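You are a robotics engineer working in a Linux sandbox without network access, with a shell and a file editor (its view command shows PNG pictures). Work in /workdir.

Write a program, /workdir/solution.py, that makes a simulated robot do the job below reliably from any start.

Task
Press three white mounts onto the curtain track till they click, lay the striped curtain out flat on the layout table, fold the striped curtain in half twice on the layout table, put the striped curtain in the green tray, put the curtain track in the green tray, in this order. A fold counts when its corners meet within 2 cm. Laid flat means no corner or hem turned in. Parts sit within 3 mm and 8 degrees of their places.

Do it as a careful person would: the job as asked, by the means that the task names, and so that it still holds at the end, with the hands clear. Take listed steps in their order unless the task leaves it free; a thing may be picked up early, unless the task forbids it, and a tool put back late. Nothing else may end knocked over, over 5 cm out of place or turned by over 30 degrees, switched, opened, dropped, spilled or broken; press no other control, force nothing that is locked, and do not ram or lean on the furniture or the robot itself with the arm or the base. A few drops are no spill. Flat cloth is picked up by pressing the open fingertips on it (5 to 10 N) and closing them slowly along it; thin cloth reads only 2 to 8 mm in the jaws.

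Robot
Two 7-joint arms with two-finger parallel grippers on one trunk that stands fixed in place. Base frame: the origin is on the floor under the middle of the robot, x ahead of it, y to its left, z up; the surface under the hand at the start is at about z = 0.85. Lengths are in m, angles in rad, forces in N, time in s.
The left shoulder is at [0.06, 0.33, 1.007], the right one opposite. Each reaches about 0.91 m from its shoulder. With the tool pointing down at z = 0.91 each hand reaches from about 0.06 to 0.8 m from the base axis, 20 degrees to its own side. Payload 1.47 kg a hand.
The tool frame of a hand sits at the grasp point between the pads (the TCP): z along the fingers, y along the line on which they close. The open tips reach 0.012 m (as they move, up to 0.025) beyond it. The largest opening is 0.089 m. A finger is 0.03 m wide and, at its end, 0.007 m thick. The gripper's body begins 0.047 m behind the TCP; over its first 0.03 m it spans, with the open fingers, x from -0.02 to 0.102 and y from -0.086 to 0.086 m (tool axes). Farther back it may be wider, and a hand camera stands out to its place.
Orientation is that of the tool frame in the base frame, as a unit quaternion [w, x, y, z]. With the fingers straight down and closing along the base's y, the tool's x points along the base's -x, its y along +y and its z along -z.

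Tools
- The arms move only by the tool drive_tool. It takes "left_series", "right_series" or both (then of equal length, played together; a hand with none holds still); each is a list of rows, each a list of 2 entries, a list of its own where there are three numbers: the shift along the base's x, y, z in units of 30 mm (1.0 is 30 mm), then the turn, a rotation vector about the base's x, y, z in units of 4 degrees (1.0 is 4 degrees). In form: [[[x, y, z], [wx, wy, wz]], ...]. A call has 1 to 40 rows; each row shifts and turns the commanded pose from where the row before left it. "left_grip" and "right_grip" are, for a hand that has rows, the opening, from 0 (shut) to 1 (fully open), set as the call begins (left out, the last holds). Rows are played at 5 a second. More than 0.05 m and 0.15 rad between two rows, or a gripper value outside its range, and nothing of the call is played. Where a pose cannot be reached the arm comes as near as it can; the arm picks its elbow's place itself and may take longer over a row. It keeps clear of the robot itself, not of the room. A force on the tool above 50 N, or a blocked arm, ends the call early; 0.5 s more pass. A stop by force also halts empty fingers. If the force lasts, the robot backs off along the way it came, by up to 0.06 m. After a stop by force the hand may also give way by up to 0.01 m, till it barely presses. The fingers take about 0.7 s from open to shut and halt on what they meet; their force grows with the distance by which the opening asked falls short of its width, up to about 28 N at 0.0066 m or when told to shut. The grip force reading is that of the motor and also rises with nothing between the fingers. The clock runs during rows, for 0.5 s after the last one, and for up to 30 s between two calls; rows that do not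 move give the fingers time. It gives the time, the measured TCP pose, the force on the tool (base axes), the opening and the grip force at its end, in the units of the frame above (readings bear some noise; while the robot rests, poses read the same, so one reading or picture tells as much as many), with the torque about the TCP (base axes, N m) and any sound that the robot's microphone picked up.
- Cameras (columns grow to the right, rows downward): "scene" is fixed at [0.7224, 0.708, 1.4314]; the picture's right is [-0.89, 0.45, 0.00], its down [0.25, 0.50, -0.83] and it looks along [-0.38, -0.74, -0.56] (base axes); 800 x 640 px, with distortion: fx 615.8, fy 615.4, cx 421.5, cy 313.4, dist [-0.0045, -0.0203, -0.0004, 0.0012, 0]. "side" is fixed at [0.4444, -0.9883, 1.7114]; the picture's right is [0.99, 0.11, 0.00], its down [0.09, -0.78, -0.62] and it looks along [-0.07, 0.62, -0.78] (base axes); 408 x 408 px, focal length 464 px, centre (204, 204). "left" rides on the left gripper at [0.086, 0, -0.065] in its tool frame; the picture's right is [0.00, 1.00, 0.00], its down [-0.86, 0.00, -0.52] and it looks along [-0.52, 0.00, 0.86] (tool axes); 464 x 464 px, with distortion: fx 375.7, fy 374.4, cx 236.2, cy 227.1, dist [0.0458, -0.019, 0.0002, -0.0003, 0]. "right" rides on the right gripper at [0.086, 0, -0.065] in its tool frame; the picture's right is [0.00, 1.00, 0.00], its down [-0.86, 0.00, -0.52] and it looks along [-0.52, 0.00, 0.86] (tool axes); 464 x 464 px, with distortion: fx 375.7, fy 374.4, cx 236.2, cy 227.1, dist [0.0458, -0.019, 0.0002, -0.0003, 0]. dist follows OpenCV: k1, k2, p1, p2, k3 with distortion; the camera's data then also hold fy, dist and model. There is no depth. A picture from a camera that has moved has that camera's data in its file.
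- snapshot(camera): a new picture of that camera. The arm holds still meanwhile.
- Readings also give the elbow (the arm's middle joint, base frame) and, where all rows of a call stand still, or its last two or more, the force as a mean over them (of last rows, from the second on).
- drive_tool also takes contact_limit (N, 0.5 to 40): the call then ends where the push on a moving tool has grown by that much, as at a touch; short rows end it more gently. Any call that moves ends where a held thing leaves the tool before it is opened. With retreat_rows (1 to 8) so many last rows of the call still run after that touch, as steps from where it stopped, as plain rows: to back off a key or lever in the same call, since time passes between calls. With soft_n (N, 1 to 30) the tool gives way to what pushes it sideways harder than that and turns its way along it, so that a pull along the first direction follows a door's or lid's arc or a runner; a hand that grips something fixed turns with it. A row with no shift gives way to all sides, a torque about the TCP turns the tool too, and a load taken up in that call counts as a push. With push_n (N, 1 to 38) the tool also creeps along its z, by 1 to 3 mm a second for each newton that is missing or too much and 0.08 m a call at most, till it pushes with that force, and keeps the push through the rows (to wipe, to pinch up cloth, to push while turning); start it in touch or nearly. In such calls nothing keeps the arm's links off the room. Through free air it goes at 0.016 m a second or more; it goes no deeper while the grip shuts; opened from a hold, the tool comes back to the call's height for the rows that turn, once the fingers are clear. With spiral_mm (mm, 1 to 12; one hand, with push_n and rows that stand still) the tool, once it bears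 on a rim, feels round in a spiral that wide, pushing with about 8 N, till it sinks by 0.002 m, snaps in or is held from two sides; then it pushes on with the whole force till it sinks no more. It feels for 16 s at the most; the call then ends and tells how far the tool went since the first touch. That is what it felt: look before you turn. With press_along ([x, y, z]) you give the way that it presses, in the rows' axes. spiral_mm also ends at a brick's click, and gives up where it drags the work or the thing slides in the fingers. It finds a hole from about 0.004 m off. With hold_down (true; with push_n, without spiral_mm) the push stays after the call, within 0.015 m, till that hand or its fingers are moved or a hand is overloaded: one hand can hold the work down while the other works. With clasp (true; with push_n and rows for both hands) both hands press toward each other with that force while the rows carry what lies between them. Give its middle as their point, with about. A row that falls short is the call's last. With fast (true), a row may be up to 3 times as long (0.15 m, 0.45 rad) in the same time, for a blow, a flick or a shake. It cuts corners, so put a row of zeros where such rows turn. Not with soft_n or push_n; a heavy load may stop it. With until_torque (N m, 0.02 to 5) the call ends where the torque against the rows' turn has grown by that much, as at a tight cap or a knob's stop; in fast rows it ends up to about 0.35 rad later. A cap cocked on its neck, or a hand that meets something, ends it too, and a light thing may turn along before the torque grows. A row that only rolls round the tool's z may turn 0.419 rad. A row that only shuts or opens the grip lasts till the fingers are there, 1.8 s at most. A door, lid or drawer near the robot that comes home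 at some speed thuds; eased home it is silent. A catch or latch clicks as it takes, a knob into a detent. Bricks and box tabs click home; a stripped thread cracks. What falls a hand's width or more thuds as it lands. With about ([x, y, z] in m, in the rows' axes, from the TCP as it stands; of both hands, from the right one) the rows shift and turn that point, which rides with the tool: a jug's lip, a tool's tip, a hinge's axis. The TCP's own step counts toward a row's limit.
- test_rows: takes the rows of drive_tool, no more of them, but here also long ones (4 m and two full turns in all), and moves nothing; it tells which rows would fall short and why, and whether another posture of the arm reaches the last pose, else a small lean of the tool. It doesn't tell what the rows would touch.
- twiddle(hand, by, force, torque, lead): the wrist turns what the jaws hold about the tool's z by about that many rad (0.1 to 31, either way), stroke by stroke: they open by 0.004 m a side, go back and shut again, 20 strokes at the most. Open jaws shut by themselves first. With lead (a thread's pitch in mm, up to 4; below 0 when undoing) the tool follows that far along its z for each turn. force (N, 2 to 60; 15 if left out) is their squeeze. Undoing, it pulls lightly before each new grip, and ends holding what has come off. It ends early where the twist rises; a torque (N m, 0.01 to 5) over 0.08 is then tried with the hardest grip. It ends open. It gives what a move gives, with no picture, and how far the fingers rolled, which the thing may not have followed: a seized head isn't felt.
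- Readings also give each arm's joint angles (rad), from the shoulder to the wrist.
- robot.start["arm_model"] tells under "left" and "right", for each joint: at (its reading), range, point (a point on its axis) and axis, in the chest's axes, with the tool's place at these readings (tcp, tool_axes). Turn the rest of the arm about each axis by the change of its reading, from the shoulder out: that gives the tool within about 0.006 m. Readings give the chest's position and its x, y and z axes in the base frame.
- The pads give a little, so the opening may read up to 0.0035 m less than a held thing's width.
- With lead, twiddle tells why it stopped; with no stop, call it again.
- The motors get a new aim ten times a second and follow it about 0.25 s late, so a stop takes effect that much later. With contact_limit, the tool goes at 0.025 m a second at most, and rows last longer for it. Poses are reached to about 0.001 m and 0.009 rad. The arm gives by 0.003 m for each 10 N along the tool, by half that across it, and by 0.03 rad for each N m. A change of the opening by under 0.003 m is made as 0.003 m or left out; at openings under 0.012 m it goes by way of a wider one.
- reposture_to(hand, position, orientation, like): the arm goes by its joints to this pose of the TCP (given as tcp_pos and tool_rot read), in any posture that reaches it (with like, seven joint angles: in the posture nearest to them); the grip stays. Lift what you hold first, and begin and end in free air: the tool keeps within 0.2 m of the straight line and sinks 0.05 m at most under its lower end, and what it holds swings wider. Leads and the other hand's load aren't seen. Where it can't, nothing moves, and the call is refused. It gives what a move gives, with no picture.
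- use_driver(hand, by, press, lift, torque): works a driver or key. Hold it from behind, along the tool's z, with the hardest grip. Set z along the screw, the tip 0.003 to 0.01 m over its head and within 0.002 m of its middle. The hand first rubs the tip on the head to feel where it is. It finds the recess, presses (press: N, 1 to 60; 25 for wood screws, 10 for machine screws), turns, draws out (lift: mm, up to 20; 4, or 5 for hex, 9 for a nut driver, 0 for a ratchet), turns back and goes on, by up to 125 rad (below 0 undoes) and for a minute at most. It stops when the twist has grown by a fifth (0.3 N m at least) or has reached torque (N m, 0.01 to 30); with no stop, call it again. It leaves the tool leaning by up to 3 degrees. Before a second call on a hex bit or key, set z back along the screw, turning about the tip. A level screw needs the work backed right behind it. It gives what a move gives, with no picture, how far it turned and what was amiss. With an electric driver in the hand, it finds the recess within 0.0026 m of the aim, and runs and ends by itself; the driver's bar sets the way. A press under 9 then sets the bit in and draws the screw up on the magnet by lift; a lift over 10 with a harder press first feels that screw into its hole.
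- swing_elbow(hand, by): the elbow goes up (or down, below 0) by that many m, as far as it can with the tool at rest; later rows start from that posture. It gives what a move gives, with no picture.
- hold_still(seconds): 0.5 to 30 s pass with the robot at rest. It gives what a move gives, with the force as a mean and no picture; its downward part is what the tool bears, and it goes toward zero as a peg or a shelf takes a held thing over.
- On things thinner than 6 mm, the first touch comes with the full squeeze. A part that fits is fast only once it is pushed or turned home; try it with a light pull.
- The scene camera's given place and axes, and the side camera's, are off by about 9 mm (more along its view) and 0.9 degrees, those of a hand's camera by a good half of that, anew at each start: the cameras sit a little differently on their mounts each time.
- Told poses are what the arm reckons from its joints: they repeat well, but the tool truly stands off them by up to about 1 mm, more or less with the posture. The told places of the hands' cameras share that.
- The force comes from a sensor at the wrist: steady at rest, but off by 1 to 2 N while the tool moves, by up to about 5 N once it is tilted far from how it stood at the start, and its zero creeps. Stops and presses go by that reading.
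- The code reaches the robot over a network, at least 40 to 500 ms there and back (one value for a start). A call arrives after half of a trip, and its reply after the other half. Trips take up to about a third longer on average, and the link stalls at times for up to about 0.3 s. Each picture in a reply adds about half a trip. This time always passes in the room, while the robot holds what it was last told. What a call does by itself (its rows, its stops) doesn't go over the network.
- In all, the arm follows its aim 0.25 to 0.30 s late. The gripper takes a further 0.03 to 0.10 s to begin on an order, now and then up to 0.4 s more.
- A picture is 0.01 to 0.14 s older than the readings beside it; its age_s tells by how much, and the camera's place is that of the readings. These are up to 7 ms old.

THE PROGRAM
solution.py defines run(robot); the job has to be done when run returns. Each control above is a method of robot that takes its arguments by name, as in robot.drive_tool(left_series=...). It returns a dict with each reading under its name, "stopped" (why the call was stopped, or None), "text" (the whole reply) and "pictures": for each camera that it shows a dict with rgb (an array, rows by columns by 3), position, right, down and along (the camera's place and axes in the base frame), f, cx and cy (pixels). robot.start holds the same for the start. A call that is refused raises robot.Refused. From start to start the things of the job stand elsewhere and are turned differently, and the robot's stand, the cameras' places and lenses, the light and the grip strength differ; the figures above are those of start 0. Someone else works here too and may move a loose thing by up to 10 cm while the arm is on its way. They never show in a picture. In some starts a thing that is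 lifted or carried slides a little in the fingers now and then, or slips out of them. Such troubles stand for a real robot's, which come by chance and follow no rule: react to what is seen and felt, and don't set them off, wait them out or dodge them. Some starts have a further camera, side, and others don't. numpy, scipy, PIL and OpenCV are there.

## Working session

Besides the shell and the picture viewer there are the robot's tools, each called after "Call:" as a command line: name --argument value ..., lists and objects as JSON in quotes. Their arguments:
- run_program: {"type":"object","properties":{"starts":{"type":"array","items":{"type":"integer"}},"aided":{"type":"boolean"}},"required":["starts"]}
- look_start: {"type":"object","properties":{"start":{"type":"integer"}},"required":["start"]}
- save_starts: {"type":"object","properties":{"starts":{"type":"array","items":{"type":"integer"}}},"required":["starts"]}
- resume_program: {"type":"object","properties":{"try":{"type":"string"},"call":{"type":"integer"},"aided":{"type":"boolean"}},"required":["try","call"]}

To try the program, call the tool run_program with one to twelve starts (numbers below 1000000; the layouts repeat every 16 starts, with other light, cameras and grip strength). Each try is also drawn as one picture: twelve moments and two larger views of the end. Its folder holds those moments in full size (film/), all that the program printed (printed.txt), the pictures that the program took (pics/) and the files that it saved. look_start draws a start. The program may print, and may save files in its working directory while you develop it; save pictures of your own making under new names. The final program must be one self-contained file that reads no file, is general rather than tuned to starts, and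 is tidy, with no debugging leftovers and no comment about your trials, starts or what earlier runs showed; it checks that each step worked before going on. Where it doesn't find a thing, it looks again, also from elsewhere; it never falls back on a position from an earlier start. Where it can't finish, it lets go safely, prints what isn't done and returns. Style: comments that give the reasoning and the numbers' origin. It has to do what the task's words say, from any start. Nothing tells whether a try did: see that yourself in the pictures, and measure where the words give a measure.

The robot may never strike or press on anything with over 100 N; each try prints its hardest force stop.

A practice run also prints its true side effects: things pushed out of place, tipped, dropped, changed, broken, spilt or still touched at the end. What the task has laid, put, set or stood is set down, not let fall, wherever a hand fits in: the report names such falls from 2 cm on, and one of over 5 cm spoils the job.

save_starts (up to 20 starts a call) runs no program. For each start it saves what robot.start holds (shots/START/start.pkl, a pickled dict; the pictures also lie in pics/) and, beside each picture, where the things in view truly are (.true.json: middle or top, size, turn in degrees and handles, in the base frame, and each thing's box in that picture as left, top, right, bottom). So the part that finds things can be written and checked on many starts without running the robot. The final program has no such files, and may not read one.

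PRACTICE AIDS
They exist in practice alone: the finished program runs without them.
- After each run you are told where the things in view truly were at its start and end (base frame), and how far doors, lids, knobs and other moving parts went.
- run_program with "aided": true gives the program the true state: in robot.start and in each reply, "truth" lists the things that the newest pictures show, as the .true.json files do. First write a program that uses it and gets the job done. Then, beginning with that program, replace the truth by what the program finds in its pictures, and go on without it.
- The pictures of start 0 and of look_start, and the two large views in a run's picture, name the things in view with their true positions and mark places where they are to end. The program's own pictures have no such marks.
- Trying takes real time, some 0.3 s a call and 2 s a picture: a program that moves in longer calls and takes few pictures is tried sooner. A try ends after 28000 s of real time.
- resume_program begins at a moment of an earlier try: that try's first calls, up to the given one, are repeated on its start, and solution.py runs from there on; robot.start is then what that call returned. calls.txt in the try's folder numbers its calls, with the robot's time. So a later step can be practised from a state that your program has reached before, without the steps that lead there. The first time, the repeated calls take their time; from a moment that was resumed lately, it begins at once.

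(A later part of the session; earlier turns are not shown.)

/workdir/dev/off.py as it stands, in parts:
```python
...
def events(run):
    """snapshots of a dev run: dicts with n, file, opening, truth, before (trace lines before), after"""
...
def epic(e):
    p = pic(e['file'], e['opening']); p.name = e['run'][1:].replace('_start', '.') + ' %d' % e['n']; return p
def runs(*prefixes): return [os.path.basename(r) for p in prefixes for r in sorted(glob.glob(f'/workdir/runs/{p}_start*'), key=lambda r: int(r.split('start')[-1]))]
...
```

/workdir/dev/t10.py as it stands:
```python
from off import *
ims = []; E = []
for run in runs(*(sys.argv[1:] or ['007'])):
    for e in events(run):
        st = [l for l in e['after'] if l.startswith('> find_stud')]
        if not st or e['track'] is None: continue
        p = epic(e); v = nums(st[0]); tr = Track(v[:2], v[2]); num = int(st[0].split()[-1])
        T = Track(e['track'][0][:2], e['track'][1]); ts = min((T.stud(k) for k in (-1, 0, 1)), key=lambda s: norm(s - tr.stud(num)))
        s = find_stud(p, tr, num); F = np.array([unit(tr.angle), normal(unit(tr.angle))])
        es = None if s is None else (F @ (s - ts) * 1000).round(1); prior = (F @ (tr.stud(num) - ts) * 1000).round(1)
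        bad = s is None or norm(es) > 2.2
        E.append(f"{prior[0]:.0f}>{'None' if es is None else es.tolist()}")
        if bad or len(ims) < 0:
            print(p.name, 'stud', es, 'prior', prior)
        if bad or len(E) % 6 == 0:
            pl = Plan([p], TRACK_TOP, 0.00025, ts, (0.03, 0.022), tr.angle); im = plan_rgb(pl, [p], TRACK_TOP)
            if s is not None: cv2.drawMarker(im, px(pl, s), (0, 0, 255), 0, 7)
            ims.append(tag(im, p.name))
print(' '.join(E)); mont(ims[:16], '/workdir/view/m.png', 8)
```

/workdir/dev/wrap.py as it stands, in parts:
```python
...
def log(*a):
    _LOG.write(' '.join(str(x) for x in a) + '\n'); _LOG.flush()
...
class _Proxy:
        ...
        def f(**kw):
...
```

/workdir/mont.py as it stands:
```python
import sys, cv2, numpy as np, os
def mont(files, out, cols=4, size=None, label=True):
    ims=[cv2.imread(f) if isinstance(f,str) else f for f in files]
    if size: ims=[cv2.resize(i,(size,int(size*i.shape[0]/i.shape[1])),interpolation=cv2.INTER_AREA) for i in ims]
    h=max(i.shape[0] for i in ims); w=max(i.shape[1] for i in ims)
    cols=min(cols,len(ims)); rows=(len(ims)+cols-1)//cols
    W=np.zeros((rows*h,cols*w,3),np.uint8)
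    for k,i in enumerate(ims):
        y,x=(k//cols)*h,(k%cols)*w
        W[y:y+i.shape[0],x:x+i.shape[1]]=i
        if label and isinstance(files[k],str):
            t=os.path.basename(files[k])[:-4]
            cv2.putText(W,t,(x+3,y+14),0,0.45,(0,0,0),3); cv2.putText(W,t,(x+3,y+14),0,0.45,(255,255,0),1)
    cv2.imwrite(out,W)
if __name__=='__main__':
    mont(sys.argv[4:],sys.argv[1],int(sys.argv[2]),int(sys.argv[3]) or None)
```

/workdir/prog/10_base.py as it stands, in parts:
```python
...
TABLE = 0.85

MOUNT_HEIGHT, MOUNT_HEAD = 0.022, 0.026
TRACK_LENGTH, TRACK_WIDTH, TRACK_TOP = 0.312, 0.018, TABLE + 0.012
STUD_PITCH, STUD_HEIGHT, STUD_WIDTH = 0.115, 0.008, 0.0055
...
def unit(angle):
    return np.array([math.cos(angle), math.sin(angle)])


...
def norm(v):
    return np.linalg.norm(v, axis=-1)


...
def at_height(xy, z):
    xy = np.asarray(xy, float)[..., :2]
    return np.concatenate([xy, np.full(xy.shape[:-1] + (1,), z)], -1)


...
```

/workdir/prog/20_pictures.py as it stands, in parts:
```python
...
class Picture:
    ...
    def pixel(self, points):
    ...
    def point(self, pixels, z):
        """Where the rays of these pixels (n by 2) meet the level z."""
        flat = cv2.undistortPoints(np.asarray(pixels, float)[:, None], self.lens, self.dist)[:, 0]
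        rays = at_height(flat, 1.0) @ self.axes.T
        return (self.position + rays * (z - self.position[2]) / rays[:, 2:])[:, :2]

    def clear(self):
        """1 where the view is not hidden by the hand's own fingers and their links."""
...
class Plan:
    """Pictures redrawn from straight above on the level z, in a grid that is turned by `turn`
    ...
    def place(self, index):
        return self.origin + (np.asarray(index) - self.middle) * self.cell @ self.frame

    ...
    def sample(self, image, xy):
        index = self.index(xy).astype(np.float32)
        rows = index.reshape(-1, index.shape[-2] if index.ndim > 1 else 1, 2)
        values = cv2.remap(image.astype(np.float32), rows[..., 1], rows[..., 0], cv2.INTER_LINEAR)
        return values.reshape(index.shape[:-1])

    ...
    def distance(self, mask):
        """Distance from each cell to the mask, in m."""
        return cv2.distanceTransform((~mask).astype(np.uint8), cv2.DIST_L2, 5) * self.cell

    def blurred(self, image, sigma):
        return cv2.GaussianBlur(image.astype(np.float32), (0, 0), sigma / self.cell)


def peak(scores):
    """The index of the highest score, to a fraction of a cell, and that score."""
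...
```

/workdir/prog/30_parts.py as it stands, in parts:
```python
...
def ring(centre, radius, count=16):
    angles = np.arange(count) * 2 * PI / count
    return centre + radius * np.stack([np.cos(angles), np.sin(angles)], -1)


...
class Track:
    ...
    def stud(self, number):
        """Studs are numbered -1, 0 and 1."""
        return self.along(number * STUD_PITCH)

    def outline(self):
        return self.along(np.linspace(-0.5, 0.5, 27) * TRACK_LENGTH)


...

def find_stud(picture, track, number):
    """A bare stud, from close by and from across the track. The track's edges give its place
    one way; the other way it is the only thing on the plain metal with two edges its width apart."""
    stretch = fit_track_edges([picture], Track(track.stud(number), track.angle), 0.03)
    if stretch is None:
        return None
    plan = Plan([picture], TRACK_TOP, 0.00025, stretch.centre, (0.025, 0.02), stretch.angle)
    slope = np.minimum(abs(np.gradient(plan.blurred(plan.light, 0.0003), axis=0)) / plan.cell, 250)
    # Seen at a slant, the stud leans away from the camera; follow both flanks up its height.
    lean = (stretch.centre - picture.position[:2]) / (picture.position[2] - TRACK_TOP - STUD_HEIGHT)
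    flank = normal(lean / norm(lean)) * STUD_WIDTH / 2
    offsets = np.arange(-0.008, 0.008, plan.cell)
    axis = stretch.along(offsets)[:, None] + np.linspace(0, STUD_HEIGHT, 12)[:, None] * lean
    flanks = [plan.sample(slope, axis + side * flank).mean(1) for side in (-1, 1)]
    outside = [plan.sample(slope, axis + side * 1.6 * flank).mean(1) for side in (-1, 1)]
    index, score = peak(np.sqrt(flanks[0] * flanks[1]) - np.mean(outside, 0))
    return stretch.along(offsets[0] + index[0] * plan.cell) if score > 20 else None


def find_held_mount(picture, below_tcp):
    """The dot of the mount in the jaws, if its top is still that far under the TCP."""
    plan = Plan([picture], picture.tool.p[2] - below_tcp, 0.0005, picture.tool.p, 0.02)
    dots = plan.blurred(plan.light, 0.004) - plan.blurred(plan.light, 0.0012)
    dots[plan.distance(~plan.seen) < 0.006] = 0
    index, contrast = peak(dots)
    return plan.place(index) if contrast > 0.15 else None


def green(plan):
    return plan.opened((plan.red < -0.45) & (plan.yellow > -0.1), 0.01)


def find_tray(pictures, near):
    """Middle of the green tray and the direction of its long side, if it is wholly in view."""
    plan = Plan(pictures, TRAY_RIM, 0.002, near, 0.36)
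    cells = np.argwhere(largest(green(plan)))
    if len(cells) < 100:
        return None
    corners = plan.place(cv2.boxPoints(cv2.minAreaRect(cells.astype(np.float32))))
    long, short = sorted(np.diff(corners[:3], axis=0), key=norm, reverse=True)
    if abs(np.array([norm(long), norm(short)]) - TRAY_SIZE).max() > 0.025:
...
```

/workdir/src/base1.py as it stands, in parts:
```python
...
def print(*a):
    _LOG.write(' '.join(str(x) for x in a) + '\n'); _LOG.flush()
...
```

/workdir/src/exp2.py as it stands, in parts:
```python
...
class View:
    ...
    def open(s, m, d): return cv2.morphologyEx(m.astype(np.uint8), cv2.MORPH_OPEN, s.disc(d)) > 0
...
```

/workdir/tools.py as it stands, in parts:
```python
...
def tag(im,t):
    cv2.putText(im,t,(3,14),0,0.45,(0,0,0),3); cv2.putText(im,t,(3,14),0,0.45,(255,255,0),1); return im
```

View /workdir/view/m.png

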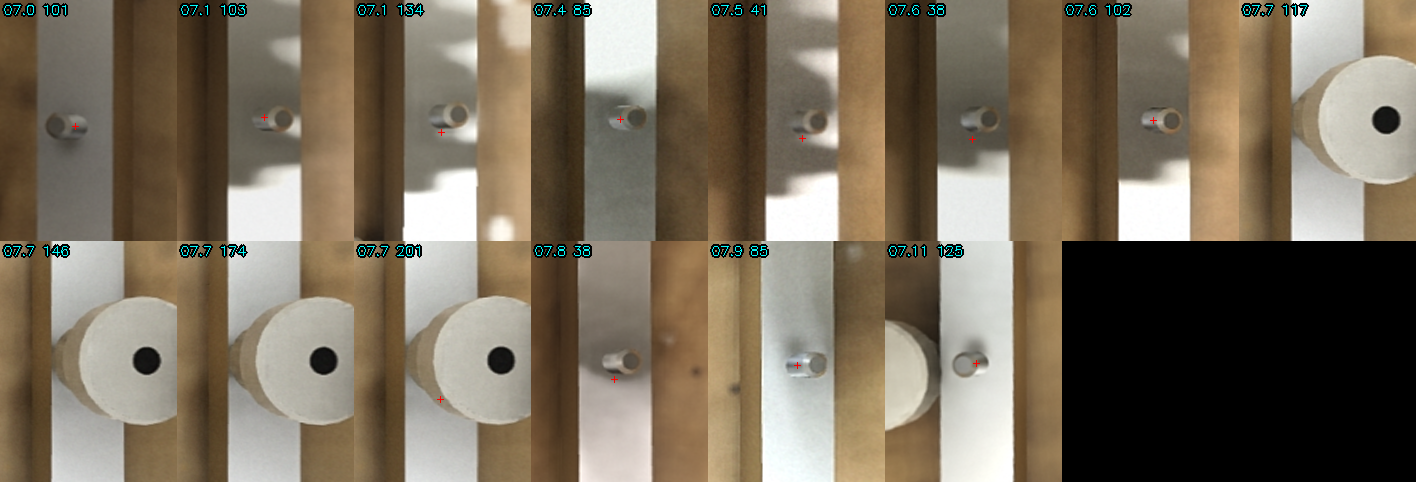

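```bash
cd /workdir && python3 - <<'EOF'
s=open('prog/30_parts.py').read()
a=s.index('def find_stud'); b=s.index('def find_held_mount')
s=s[:a]+'''def find_stud(picture, track, number):
    """A bare stud, from close by. Its top is the only thing on the plain metal that has an edge
    all the way round; shadows have one on a side or two."""
    plan = Plan([picture], TRACK_TOP + STUD_HEIGHT, 0.00025, track.stud(number), (0.012, 0.009), track.angle)
    slopes = np.stack(np.gradient(plan.blurred(plan.light, 0.0002), plan.cell), -1) @ plan.frame
    edges = [np.max([abs(plan.sample(slopes @ way, plan.xy + radius * way))
                     for radius in np.linspace(0.0019, STUD_WIDTH / 2, 4)], 0) for way in ring(0, 1)]
    index, score = peak(plan.blurred(np.log(np.clip(edges, 20, 400)).mean(0), 0.0003))
    print('S %.2f' % score, end=' ')
    return plan.place(index) if score > 4.5 else None


@dataclass
class Mount:
    """A mount: the middle of its head, and the way from its foot to its head."""
    head: np.ndarray
    axis: np.ndarray

    def discs(self):
        """The rims of the head (8 mm high) and of the neck (17 mm wide), as points."""
        side = np.cross(self.axis, [0.6, 0.8, 0])
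        rim = ring(0, 1) @ np.array([side, np.cross(self.axis, side)]) / norm(side)
        return [np.concatenate([self.head + along * self.axis + radius * rim for along in ends])
                for radius, ends in ((MOUNT_HEAD / 2, (0.004, -0.004)), (MOUNT_NECK / 2, (0, -0.018)))]


def inspect_mount(picture, near, track):
    """How the mount near a spot lies, by the outline that fits the white best; None if none does."""
    level = TABLE + MOUNT_HEIGHT / 2
    plan = Plan([picture], level, 0.0005, near, 0.045)
    white = (2 * plan.grey - 1) * plan.seen * (track.distance(plan.xy) > TRACK_WIDTH / 2 + 0.001)
    # Upright, on its head, or on its side, where the axis rises by 0.3 rad toward the head.
    ways = [(0.018, [0, 0, 1]), (0.004, [0, 0, -1])] \\
        + [(0.0136, at_height(0.955 * way, 0.296)) for way in ring(0, 1, 36)]
    fits = []
    for height, axis in ways:
        shape = np.zeros(white.shape, np.uint8)
        for points in Mount(at_height(near, TABLE + height), np.array(axis)).discs():
            cells = plan.index(picture.point(picture.pixel(points), level))[:, ::-1]
            cv2.fillConvexPoly(shape, cv2.convexHull(cells.round().astype(np.int32)), 1)
        kernel = 2.0 * shape - (plan.distance(shape > 0) < 0.004)
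        scores = cv2.filter2D(white.astype(np.float32), -1, kernel / abs(kernel).sum(),
                              borderType=cv2.BORDER_CONSTANT)
        index, score = peak(scores * (norm(plan.xy - near) < 0.02))
        fits.append((score, Mount(at_height(plan.place(index), TABLE + height), np.array(axis))))
    return fits


'''+s[b:]
s=s.replace('''    def outline(self):''','''    def distance(self, xy):
        """How far points are from the track's middle line."""
        along = np.clip((xy - self.centre) @ unit(self.angle), -TRACK_LENGTH / 2, TRACK_LENGTH / 2)
        return norm(xy - self.along(along))

    def outline(self):''')
open('prog/30_parts.py','w').write(s)
s=open('prog/10_base.py').read()
s=s.replace("MOUNT_HEIGHT, MOUNT_HEAD = 0.022, 0.026","MOUNT_HEIGHT, MOUNT_HEAD, MOUNT_NECK = 0.022, 0.026, 0.017")
open('prog/10_base.py','w').write(s)
EOF
cd dev; python3 t10.py | tr '\n' ' '; cat > t14.py <<'EOF'
from off import *
rows = []; ims = []
for run in runs(*(sys.argv[1:] or ['007'])):
    last = None
    for e in events(run):
        last = e['track'] or last
        p = None
        for c, y, t in e['mounts']:
            if c[2] < 0.866 and last:
                p = p or epic(e); u, v = p.pixel(c); d = norm(p.position - c)
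                if 50 < u < 414 and 50 < v < 414 and p.clear()[int(v), int(u)] and (d < 0.22 or t > 30):
                    fits = inspect_mount(p, c[:2] + 0.003, Track(last[0][:2], last[1]))
                    k = int(np.argmax([f[0] for f in fits])); s, m = fits[k]; kind = min(k, 2); true = 0 if t < 30 else 1 if t > 150 else 2
                    sc = [fits[0][0], fits[1][0], max(f[0] for f in fits[2:])]
                    err = (m.head - 0.007 * m.axis - c)[:2] * 1000
                    rows.append((true, kind, d, *sc, norm(err)))
                    if kind != true or true or norm(err) > 2 or s < 0.6:
                        print(p.name, true, kind, 'd %.2f' % d, np.round(sc, 2), err.round(1))
                        im = p.rgb[..., ::-1].copy(); im = cv2.resize(im, None, fx=3, fy=3, interpolation=cv2.INTER_CUBIC)
                        for pts in m.discs(): cv2.polylines(im, [cv2.convexHull((p.pixel(pts) * 3 + 1).round().astype(np.int32))], True, (0, 0, 255))
                        z = int(375 * 0.08 / d * 3); ims.append(tag(cv2.resize(cv2.getRectSubPix(im, (z, z), (3 * u, 3 * v)), (170, 170), interpolation=cv2.INTER_AREA), p.name))
R = np.array(rows); U = R[R[:, 0] == 0]; print(len(U), 'upright: score', np.percentile(U[:, 3], [0, 10, 50]).round(2), 'margin', np.percentile(U[:, 3] - U[:, 4:6].max(1), [0, 10, 50]).round(2), 'err', np.percentile(U[:, 6], [50, 90, 100]).round(1))
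mont(ims[:27], '/workdir/view/m.png', 9)
EOF
python3 t14.py
```

```text
S 5.54 S 5.86 S 5.74 S 5.67 07.0 101 stud [ 1.8 -3.9] prior [ 1.7 -2.7] S 5.64 07.1 75 stud [ 3.  -5.7] prior [-0.7 -2.3] S 5.76 07.1 103 stud [2.  2.5] prior [-0.6 -1.9] S 5.76 S 5.59 S 5.69 S 5.74 S 5.60 S 5.74 S 5.81 S 5.79 07.5 77 stud [8.8 3.8] prior [-0.7  0.2] S 5.75 07.5 112 stud [-2.7  5.5] prior [-0.1 -0.4] S 5.65 07.6 38 stud [-0.1 -4.2] prior [-0.4 -1.4] S 5.76 07.6 62 stud [-0.9 -3.5] prior [-1.  -0.2] S 5.70 07.6 102 stud [-0.7 -3.4] prior [-0.6 -1.3] S 5.54 07.7 39 stud [-0.1 -5.6] prior [ 0.7 -0.4] S 5.65 S 5.04 07.7 117 stud [-0.3  7.7] prior [0.5 0.2] S 5.15 07.7 146 stud [-0.1  7.5] prior [0.4 0.2] S 5.07 07.7 174 stud [-0.3  7.4] prior [ 0.7 -0. ] S 5.14 07.7 201 stud [-0.4  7.5] prior [1.8 0. ] S 5.78 07.8 38 stud [ 0.2 -5.4] prior [-0.2 -0. ] S 5.71 07.8 72 stud [ 0.8 -6.1] prior [-0.2  0. ] S 5.76 07.8 103 stud [ 0.2 -4.9] prior [-0.  -2.6] S 5.65 S 5.55 S 5.65 S 5.79 S 5.65 S 5.89 S 5.49 S 5.34 07.11 88 stud [-0.5  5.3] prior [ 0.1 -0.6] S 5.69 1>[-0.7, -0.2] -1>[-0.7, 1.2] -1>[0.1, -1.3] 2>[1.8, -3.9] -1>[3.0, -5.7] -1>[2.0, 2.5] -1>[-0.4, -0.5] 0>[-0.5, 0.5] 0>[-0.6, 0.9] 0>[-0.3, -0.6] -1>[-0.4, -0.4] 0>[-0.8, 0.5] -1>[0.7, 1.6] -1>[8.8, 3.8] -0>[-2.7, 5.5] -0>[-0.1, -4.2] -1>[-0.9, -3.5] -1>[-0.7, -3.4] 1>[-0.1, -5.6] 0>[-0.0, -0.7] 0>[-0.3, 7.7] 0>[-0.1, 7.5] 1>[-0.3, 7.4] 2>[-0.4, 7.5] -0>[0.2, -5.4] -0>[0.8, -6.1] -0>[0.2, -4.9] 0>[0.1, 1.3] -0>[-0.1, 0.9] 1>[0.9, 0.6] -1>[0.2, -0.5] -1>[-0.2, -0.7] -1>[0.2, 0.6] 0>[-0.6, -0.3] 0>[-0.5, 5.3] -0>[0.9, 0.8] 07.0 81 0 0 d 0.13 [0.66 0.6  0.63] [-0.8 -2.1]
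07.0 95 0 0 d 0.17 [0.9  0.73 0.8 ] [-1.5 -2.2]
07.0 99 0 2 d 0.13 [0.61 0.61 0.62] [-12.   -8.6]
07.1 53 2 2 d 0.56 [0.75 0.73 0.86] [ 0.1 -1.5]
07.1 56 2 2 d 0.53 [0.7  0.72 0.8 ] [-0.6 -1.1]
07.1 83 2 2 d 0.56 [0.76 0.73 0.85] [ 0.1 -1.3]
07.1 86 2 2 d 0.53 [0.7  0.71 0.8 ] [-0.8 -0.7]
07.1 115 2 2 d 0.56 [0.72 0.69 0.82] [ 0.1 -1.1]
07.1 118 2 2 d 0.53 [0.67 0.68 0.77] [-1.3 -1.1]
07.1 134 2 2 d 0.14 [0.75 0.77 0.88] [-0.6 -0.3]
07.1 143 2 2 d 0.12 [0.74 0.65 0.8 ] [-0.4 -0.4]
07.1 148 2 2 d 0.56 [0.7  0.69 0.79] [ 0.4 -1.2]
07.1 151 2 2 d 0.53 [0.66 0.66 0.73] [-0.1 -1. ]
07.2 79 0 0 d 0.16 [0.77 0.7  0.76] [-0.  -4.1]
07.5 56 2 2 d 0.53 [0.68 0.67 0.74] [-0.2  1.1]
07.5 59 2 2 d 0.51 [0.66 0.64 0.72] [-0.4  1.6]
07.5 72 0 0 d 0.12 [0.59 0.57 0.59] [ 0.7 -1.1]
07.5 77 2 2 d 0.18 [0.63 0.62 0.76] [-1.4 -0.6]
07.5 86 2 2 d 0.17 [0.24 0.29 0.33] [1.5 0.1]
07.5 92 2 2 d 0.53 [0.7  0.69 0.77] [-0.5  0.1]
07.5 92 2 2 d 0.56 [0.63 0.68 0.78] [-2.7  1. ]
07.5 94 2 2 d 0.55 [0.66 0.66 0.76] [-2.6 -0.2]
07.5 95 2 2 d 0.51 [0.65 0.63 0.74] [-0.1  0.8]
07.5 95 2 2 d 0.53 [0.66 0.65 0.74] [-2.6  1. ]
07.5 109 0 2 d 0.12 [0.62 0.6  0.63] [ 0.6 -1.6]
07.5 112 2 2 d 0.15 [0.56 0.51 0.61] [-1.1 -0.9]
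07.5 126 2 2 d 0.52 [0.73 0.72 0.79] [-1.1  0.5]
07.5 126 2 2 d 0.56 [0.33 0.37 0.52] [-1.4  1.3]
07.5 128 2 2 d 0.55 [0.5  0.55 0.6 ] [4.6 2.4]
07.5 129 2 2 d 0.51 [0.67 0.67 0.74] [-1.1  1. ]
07.5 129 2 2 d 0.53 [0.35 0.35 0.53] [-2.   1.2]
07.5 132 2 2 d 0.56 [0.76 0.74 0.82] [-1.  -0.1]
07.5 138 2 1 d 0.15 [0.55 0.67 0.63] [3.2 3.7]
07.5 142 2 2 d 0.52 [0.73 0.73 0.78] [-0.7  0.6]
07.5 142 2 2 d 0.56 [0.33 0.37 0.49] [-1.   1.5]
07.5 144 2 2 d 0.55 [0.49 0.54 0.58] [4.8 2.1]
07.5 145 2 2 d 0.50 [0.67 0.66 0.75] [-1.2  1.1]
07.5 145 2 2 d 0.53 [0.36 0.37 0.53] [-1.3  0.5]
07.5 148 2 2 d 0.56 [0.76 0.72 0.81] [-1.1  0.2]
07.7 61 0 2 d 0.11 [0.67 0.62 0.68] [ 1.1 -1.5]
07.7 94 0 2 d 0.11 [0.66 0.62 0.67] [ 1.3 -1.7]
07.7 115 0 2 d 0.11 [0.64 0.63 0.66] [ 2.2 -1.9]
07.7 219 2 2 d 0.52 [0.74 0.74 0.78] [ 0.1 -0.8]
07.8 55 2 0 d 0.54 [0.78 0.74 0.76] [2.3 4.1]
07.8 56 2 2 d 0.55 [0.63 0.67 0.73] [-1.2  0.9]
07.8 72 2 2 d 0.14 [0.74 0.73 0.82] [-0.3  0.8]
07.8 78 2 2 d 0.12 [0.69 0.68 0.75] [-0.  -0.1]
07.8 86 2 0 d 0.54 [0.78 0.78 0.74] [2.8 3.5]
07.8 87 2 2 d 0.55 [0.61 0.65 0.69] [-1.4  1.2]
07.8 101 0 2 d 0.12 [0.56 0.55 0.57] [-1.1 -1. ]
07.8 118 2 0 d 0.54 [0.77 0.76 0.74] [3.7 3. ]
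07.8 119 2 2 d 0.55 [0.61 0.65 0.68] [-1.1  0.8]
07.11 65 1 1 d 0.56 [0.87 0.9  0.82] [0.4 1.8]
07.11 68 1 0 d 0.52 [0.92 0.92 0.76] [-0.5 -3.2]
07.11 78 0 0 d 0.15 [0.89 0.78 0.81] [-1.4 -2.3]
07.11 104 1 1 d 0.56 [0.87 0.9  0.82] [0.2 1.8]
07.11 107 1 1 d 0.52 [0.92 0.93 0.76] [0.2 1.3]
07.11 116 0 0 d 0.16 [0.89 0.75 0.8 ] [-1.1 -1.7]
07.11 135 0 2 d 0.12 [0.42 0.45 0.46] [-1.4  7.1]
07.11 141 1 1 d 0.56 [0.88 0.9  0.82] [0.5 1.6]
07.11 144 1 1 d 0.52 [0.91 0.93 0.76] [0.4 1.4]
07.11 157 1 1 d 0.56 [0.86 0.9  0.83] [0.  1.7]
07.11 160 1 1 d 0.52 [0.92 0.92 0.77] [0.1 1.4]
07.11 169 0 2 d 0.17 [0.43 0.42 0.5 ] [-4.  -0.4]
07.11 169 1 1 d 0.21 [0.65 0.82 0.75] [ 0.3 -0.4]
07.11 173 1 1 d 0.56 [0.87 0.91 0.84] [0.2 1.3]
07.11 176 1 1 d 0.52 [0.92 0.93 0.76] [0.6 1.2]
93 upright: score [0.42 0.64 0.8 ] margin [-0.07  0.    0.05] err [ 1.1  2.  14.8]
```

View /workdir/view/m.png

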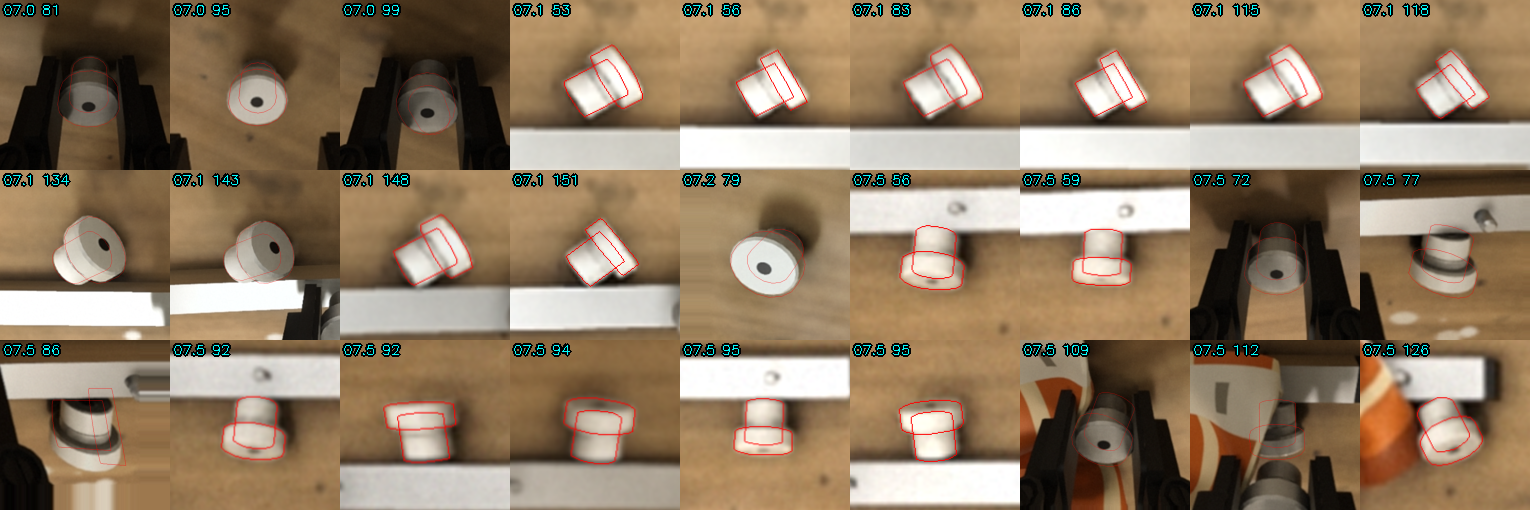

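```bash
cd /workdir; ls; ls prog dev; wc -l prog/*.py; cat prog/10_base.py prog/20_pictures.py
```

```text
dev
mont.py
pics
prog
runs
shots
solution.py
src
start0
summ.py
tools.py
view
dev:
build.sh
cal_test.py
counter
jaw.py
last.py
lastpics.py
ls.py
mk_state.py
off.py
pm.py
sc.py
stages.py
t1.py
t10.py
t11.py
t12.py
t13.py
t14.py
t2.py
t3.py
t4.py
t5.py
t6.py
t7.py
t8.py
t9.py
var1.py
var10.py
var11.py
var2.py
var3.py
var4.py
var5.py
var6.py
var7.py
var8.py
var9.py
wrap.py
z.py

prog:
10_base.py
20_pictures.py
30_parts.py
40_cloth.py
50_arms.py
60_track.py
70_curtain.py
80_run.py
  138 prog/10_base.py
  190 prog/20_pictures.py
  200 prog/30_parts.py
  177 prog/40_cloth.py
  140 prog/50_arms.py
  306 prog/60_track.py
  345 prog/70_curtain.py
   14 prog/80_run.py
 1510 total
"""Fit three mounts to a curtain track, lay out and fold a curtain, and put both in the tray.

All looking is done with the two hand cameras, which are first calibrated on the grain of the
table. Every step is a loop of look, act, look again, so whatever slips or is moved is simply
found anew. Sizes of things were measured in the pictures; those of the robot are from its data.
"""
import math
from dataclasses import dataclass, replace

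import cv2
import numpy as np
from scipy.optimize import least_squares
from scipy.spatial.transform import Rotation

PI = math.pi
HANDS = ('left', 'right')
SIDE = {'left': 1, 'right': -1}
OTHER = {'left': 'right', 'right': 'left'}
SHOULDER = {'left': np.array([0.06, 0.33, 1.007]), 'right': np.array([0.06, -0.33, 1.007])}
OPEN = 0.089                        # widest opening of the jaws
TIP = 0.025                         # fingertips beyond the TCP with the jaws nearly shut
TABLE = 0.85

MOUNT_HEIGHT, MOUNT_HEAD, MOUNT_NECK = 0.022, 0.026, 0.017
TRACK_LENGTH, TRACK_WIDTH, TRACK_TOP = 0.312, 0.018, TABLE + 0.012
STUD_PITCH, STUD_HEIGHT, STUD_WIDTH = 0.115, 0.008, 0.0055
CLOTH_LONG, CLOTH_SHORT = 0.40, 0.32    # the white tape runs along a long edge
TRAY_SIZE, TRAY_RIM, TRAY_FLOOR = (0.37, 0.28), TABLE + 0.035, TABLE + 0.004


class GiveUp(Exception):
    """A step could not be done, even after trying again."""


# ---------------------------------------------------------------------------------- geometry

def wrap(angle):
    return (angle + PI) % (2 * PI) - PI


def unit(angle):
    return np.array([math.cos(angle), math.sin(angle)])


def heading(v):
    return math.atan2(v[1], v[0])


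def norm(v):
    return np.linalg.norm(v, axis=-1)


def normal(v):
    """The level vector turned a quarter turn to the left."""
    return np.array([-v[1], v[0]])


def at_height(xy, z):
    xy = np.asarray(xy, float)[..., :2]
    return np.concatenate([xy, np.full(xy.shape[:-1] + (1,), z)], -1)


@dataclass
class Pose:
    """A tool pose. At yaw 0 the fingers point down and the camera is on the robot's side; the
    tool is then tilted so that the fingers point along `lean`, whose length is the angle."""
    p: np.ndarray
    yaw: float
    lean: np.ndarray = (0.0, 0.0)

    def __post_init__(self):
        self.p, self.lean = np.array(self.p, float), np.array(self.lean, float)

    def axes(self):
        tilt = Rotation.from_rotvec([self.lean[1], -self.lean[0], 0])
        return (tilt * Rotation.from_rotvec([0, 0, self.yaw])).as_matrix() @ np.diag([-1., 1., -1.])

    def toward(self, other, t):
        return Pose(self.p + t * (other.p - self.p), self.yaw + t * (other.yaw - self.yaw),
                    self.lean + t * (other.lean - self.lean))

    def at(self, p):
        return replace(self, p=p)

    def z(self, z):
        return self.at(at_height(self.p, z))

    def up(self, dz):
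        return self.z(self.p[2] + dz)

    def drawn_back(self, distance):
        """Moved back along the fingers."""
        return self.at(self.p - distance * self.axes()[:, 2])


def azimuth(hand, p):
    return heading(np.asarray(p)[:2] - SHOULDER[hand][:2])


def legal(hand, pose):
    """The same pose with its yaw in the one turn that the last joint allows. That turn begins
    at the arm's azimuth; crossing its end would swing the elbow down onto the table."""
    start = azimuth(hand, pose.p)
    return replace(pose, yaw=start + SIDE[hand] * ((SIDE[hand] * (pose.yaw - start)) % (2 * PI)))


def yaw_room(hand, pose):
    """How far the last joint is from its limit, in rad."""
    return abs(wrap(pose.yaw - azimuth(hand, pose.p)))


def reach_room(hand, pose):
    """Reach to spare, in m. By the arm model the wrist centre lies 0.247 behind the TCP and
    0.076 toward the shoulder, and gets at most 0.649 from the shoulder."""
    along = pose.axes()[:, 2]
    wrist = pose.p - 0.247 * along - SHOULDER[hand]
    outward = wrist - along * (wrist @ along)
    return 0.649 - norm(wrist - 0.076 * outward / norm(outward))


def tilted(pose, lean):
    """The pose given that lean about its fingertips."""
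    return replace(pose.drawn_back(-TIP), lean=lean).drawn_back(TIP)


def within_reach(hand, pose):
    """The pose with its fingers pointing just so far outward that the arm gets there."""
    for slant in np.arange(0, 0.6, 0.05):
        reaching = tilted(pose, slant * unit(azimuth(hand, pose.p)))
        if reach_room(hand, reaching) > 0.012:
            break
    return reaching


def feasible(hand, *poses):
    return all(reach_room(hand, p) > 0.008 and yaw_room(hand, p) > 0.45 for p in poses)


# ---------------------------------------------------------------------------------- pictures

class Picture:
    """A hand camera's picture, with its geometry and its colours relative to the table's wood.

    Colour is kept as log(R/G) and log(G/B): these hardly change in shadow, and taking off the
    wood's own values removes the camera's colour cast.
    """

    def __init__(self, data, tool, opening, error=np.zeros(6)):
        self.told = np.array(data['position'], float), np.array(
            [data['right'], data['down'], data['along']], float).T
        self.lens = np.array([[data['f'], 0, data['cx']],
                              [0, data.get('fy', data['f']), data['cy']], [0, 0, 1]], float)
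        self.dist = np.array(data.get('dist', [0] * 5), float)
        self.tool, self.opening = tool, opening
        self.correct(error)
        rgb = cv2.GaussianBlur(np.asarray(data['rgb'], np.float32), (0, 0), 0.7) + 4
        self.light = np.log(rgb.mean(2))
        red, yellow = np.log(rgb[..., 0] / rgb[..., 1]), np.log(rgb[..., 1] / rgb[..., 2])
        # Wood reads about (0.22, 0.35) and fills most of any view; home in on its own value.
        wood = np.array([0.22, 0.35])
        for spread in (0.2, 0.12, 0.08):
            near = (abs(red - wood[0]) < spread) & (abs(yellow - wood[1]) < 1.4 * spread)
            if near.any():
                wood = np.median(red[near]), np.median(yellow[near])
        self.red, self.yellow = red - np.float32(wood[0]), yellow - np.float32(wood[1])
        self.light -= np.median(self.light[near] if near.any() else self.light)

    def correct(self, error):
        """Apply the camera's mounting error: a shift and a turn in its own axes."""
        position, axes = self.told
        self.position = position + axes @ error[:3]
        self.axes = axes @ Rotation.from_rotvec(error[3:]).as_matrix()

    def pixel(self, points):
        q = (np.asarray(points, float) - self.position) @ self.axes
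        depth = np.maximum(q[..., 2], 1e-3)
        x, y = q[..., 0] / depth, q[..., 1] / depth
        k1, k2, p1, p2, k3 = self.dist
        r2 = np.minimum(x * x + y * y, 1.5)     # the lens model only holds inside the picture
        gain = 1 + r2 * (k1 + r2 * (k2 + r2 * k3))
        u = x * gain + 2 * p1 * x * y + p2 * (r2 + 2 * x * x)
        v = y * gain + p1 * (r2 + 2 * y * y) + 2 * p2 * x * y
        return np.stack([u, v], -1) * np.diag(self.lens)[:2] + self.lens[:2, 2]

    def point(self, pixels, z):
        """Where the rays of these pixels (n by 2) meet the level z."""
        flat = cv2.undistortPoints(np.asarray(pixels, float)[:, None], self.lens, self.dist)[:, 0]
        rays = at_height(flat, 1.0) @ self.axes.T
        return (self.position + rays * (z - self.position[2]) / rays[:, 2:])[:, :2]

    def clear(self):
        """1 where the view is not hidden by the hand's own fingers and their links."""
        mask = np.ones(self.light.shape, np.uint8)
        half, tip = self.opening / 2, TIP + 0.001 - 1.64 * self.opening ** 2
        for side in (-1, 1):
            hull = [[x, side * y, z] for x in (-0.016, 0.016) for y, z in (
                (half - 0.001, tip), (half + 0.009, tip), (half - 0.001, -0.05),
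                (half + 0.018, tip - 0.03), (half + 0.045, -0.05))]
            outline = self.pixel(self.tool.p + np.array(hull) @ self.tool.axes().T)
            cv2.fillConvexPoly(mask, cv2.convexHull(outline.round().astype(np.int32)), 0)
        return mask


class Plan:
    """Pictures redrawn from straight above on the level z, in a grid that is turned by `turn`
    about `origin`. Each cell comes from the picture that sees it most steeply."""

    def __init__(self, pictures, z, cell, origin, half_size, turn=0.0):
        self.cell, self.origin = cell, np.asarray(origin, float)[:2]
        self.frame = np.array([unit(turn), normal(unit(turn))])
        self.middle = np.round(np.broadcast_to(half_size, 2) / cell).astype(int)
        shape = tuple(2 * self.middle + 1)
        self.xy = self.place(np.stack(np.indices(shape), -1))
        self.light, self.red, self.yellow = np.zeros((3,) + shape, np.float32)
        best = np.full(shape, np.inf)
        for picture in pictures:
            uv = picture.pixel(at_height(self.xy, z)).astype(np.float32)
            warp = lambda image: cv2.remap(image, uv[..., 0], uv[..., 1], cv2.INTER_LINEAR)
            off = norm(self.xy - picture.position[:2])
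            use = (warp(picture.clear().astype(np.float32)) > 0.99) & (off < best)
            best[use] = off[use]
            for name in ('light', 'red', 'yellow'):
                getattr(self, name)[use] = warp(getattr(picture, name))[use]
        self.seen = np.isfinite(best)
        # White, grey and black read about (-0.17, -0.27): `pale` is 1 there and 0 on wood.
        self.pale = -(self.red + self.yellow) / 0.44
        self.wood = self.seen & (abs(self.red) < 0.11) & (abs(self.pale) < 0.55) \
            & (self.light > -1.1)
        self.grey = np.clip((self.pale - 0.3) / 0.4, 0, 1) * self.seen \
            * (self.pale < 2) * (self.red > -0.42) * (self.red < 0.05)

    def place(self, index):
        return self.origin + (np.asarray(index) - self.middle) * self.cell @ self.frame

    def index(self, xy):
        return (np.asarray(xy)[..., :2] - self.origin) @ self.frame.T / self.cell + self.middle

    def sample(self, image, xy):
        index = self.index(xy).astype(np.float32)
        rows = index.reshape(-1, index.shape[-2] if index.ndim > 1 else 1, 2)
        values = cv2.remap(image.astype(np.float32), rows[..., 1], rows[..., 0], cv2.INTER_LINEAR)
        return values.reshape(index.shape[:-1])

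    def morph(self, mask, operation, diameter):
        size = int(round(diameter / self.cell)) | 1
        disc = cv2.getStructuringElement(cv2.MORPH_ELLIPSE, (size, size))
        return cv2.morphologyEx(mask.astype(np.uint8), operation, disc) > 0

    def opened(self, mask, diameter):
        return self.morph(mask, cv2.MORPH_OPEN, diameter)

    def closed(self, mask, diameter):
        return self.morph(mask, cv2.MORPH_CLOSE, diameter)

    def distance(self, mask):
        """Distance from each cell to the mask, in m."""
        return cv2.distanceTransform((~mask).astype(np.uint8), cv2.DIST_L2, 5) * self.cell

    def blurred(self, image, sigma):
        return cv2.GaussianBlur(image.astype(np.float32), (0, 0), sigma / self.cell)


def peak(scores):
    """The index of the highest score, to a fraction of a cell, and that score."""
    top = np.unravel_index(scores.argmax(), scores.shape)
    index = np.array(top, float)
    for axis, i in enumerate(top):
        if 0 < i < scores.shape[axis] - 1:
            low, mid, high = (scores[top[:axis] + (i + k,) + top[axis + 1:]] for k in (-1, 0, 1))
            index[axis] += 0.5 * (low - high) / min(low - 2 * mid + high, -1e-9)
    return index, scores[top]


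def largest(mask):
    count, labels, stats, _ = cv2.connectedComponentsWithStats(mask.astype(np.uint8))
    return labels == 1 + np.argmax(stats[1:, cv2.CC_STAT_AREA]) if count > 1 else mask


def match_grain(pictures, search):
    """Spots of the table's grain seen in two pictures: (i, j, pixels in i, pixels in j)."""
    half, plans = 16, []       # patches of 33 mm hold a knot or two
    for picture in pictures:
        plan = Plan([picture], TABLE, 0.001, (0.52, 0.05), (0.33, 0.5))
        grain = plan.blurred(plan.light, 0.001) - plan.blurred(plan.light, 0.004)
        flat = plan.distance(plan.opened(~plan.wood, 0.005)) > 0.022
        plans.append((grain, flat))
    reach, matches = half + search, []
    inner = np.zeros_like(flat)
    inner[reach:-reach, reach:-reach] = True
    for i, (grain, flat) in enumerate(plans):
        for j, (other, other_flat) in enumerate(plans[:i]):
            spots = cv2.goodFeaturesToTrack(grain, 40, 0.01, 15, blockSize=7,
                                            mask=(flat & other_flat & inner).astype(np.uint8))
            pairs = []
            for col, row in [] if spots is None else spots[:, 0].astype(int):
                cut = lambda image, n: image[row - n:row + n + 1, col - n:col + n + 1]
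                shift, score = peak(cv2.matchTemplate(cut(other, reach), cut(grain, half),
                                                      cv2.TM_CCOEFF_NORMED))
                if score > 0.7 and abs(shift - search).max() < search:
                    pairs.append([[row, col], [row, col] + shift - search])
            if len(pairs) > 2:
                spots = at_height(plan.place(pairs), TABLE)
                matches.append((i, j, pictures[i].pixel(spots[:, 0]),
                                pictures[j].pixel(spots[:, 1])))
    return matches


def camera_errors(shots):
    """Mounting errors of the hand cameras that make all (hand, picture) agree about the table."""
    pictures = [picture for _, picture in shots]
    spread = np.tile([0.005] * 3 + [0.009] * 3, 2)      # as the robot's data give it

    def misfit(errors):
        for hand, picture in shots:
            picture.correct(errors.reshape(2, 6)[HANDS.index(hand)])
        gaps = [(pictures[i].point(a, TABLE) - pictures[j].point(b, TABLE)).ravel() / 0.0005
                for i, j, a, b in matches]
        return np.concatenate(gaps + [errors / spread])

    errors = np.zeros(12)
    for search in (28, 5):                              # mm: first wide, then fine
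        matches = match_grain(pictures, search)
        for loss in ('soft_l1', 'cauchy'):
            errors = least_squares(misfit, errors, loss=loss, x_scale=spread).x
        misfit(errors)
    return dict(zip(HANDS, errors.reshape(2, 6)))
```

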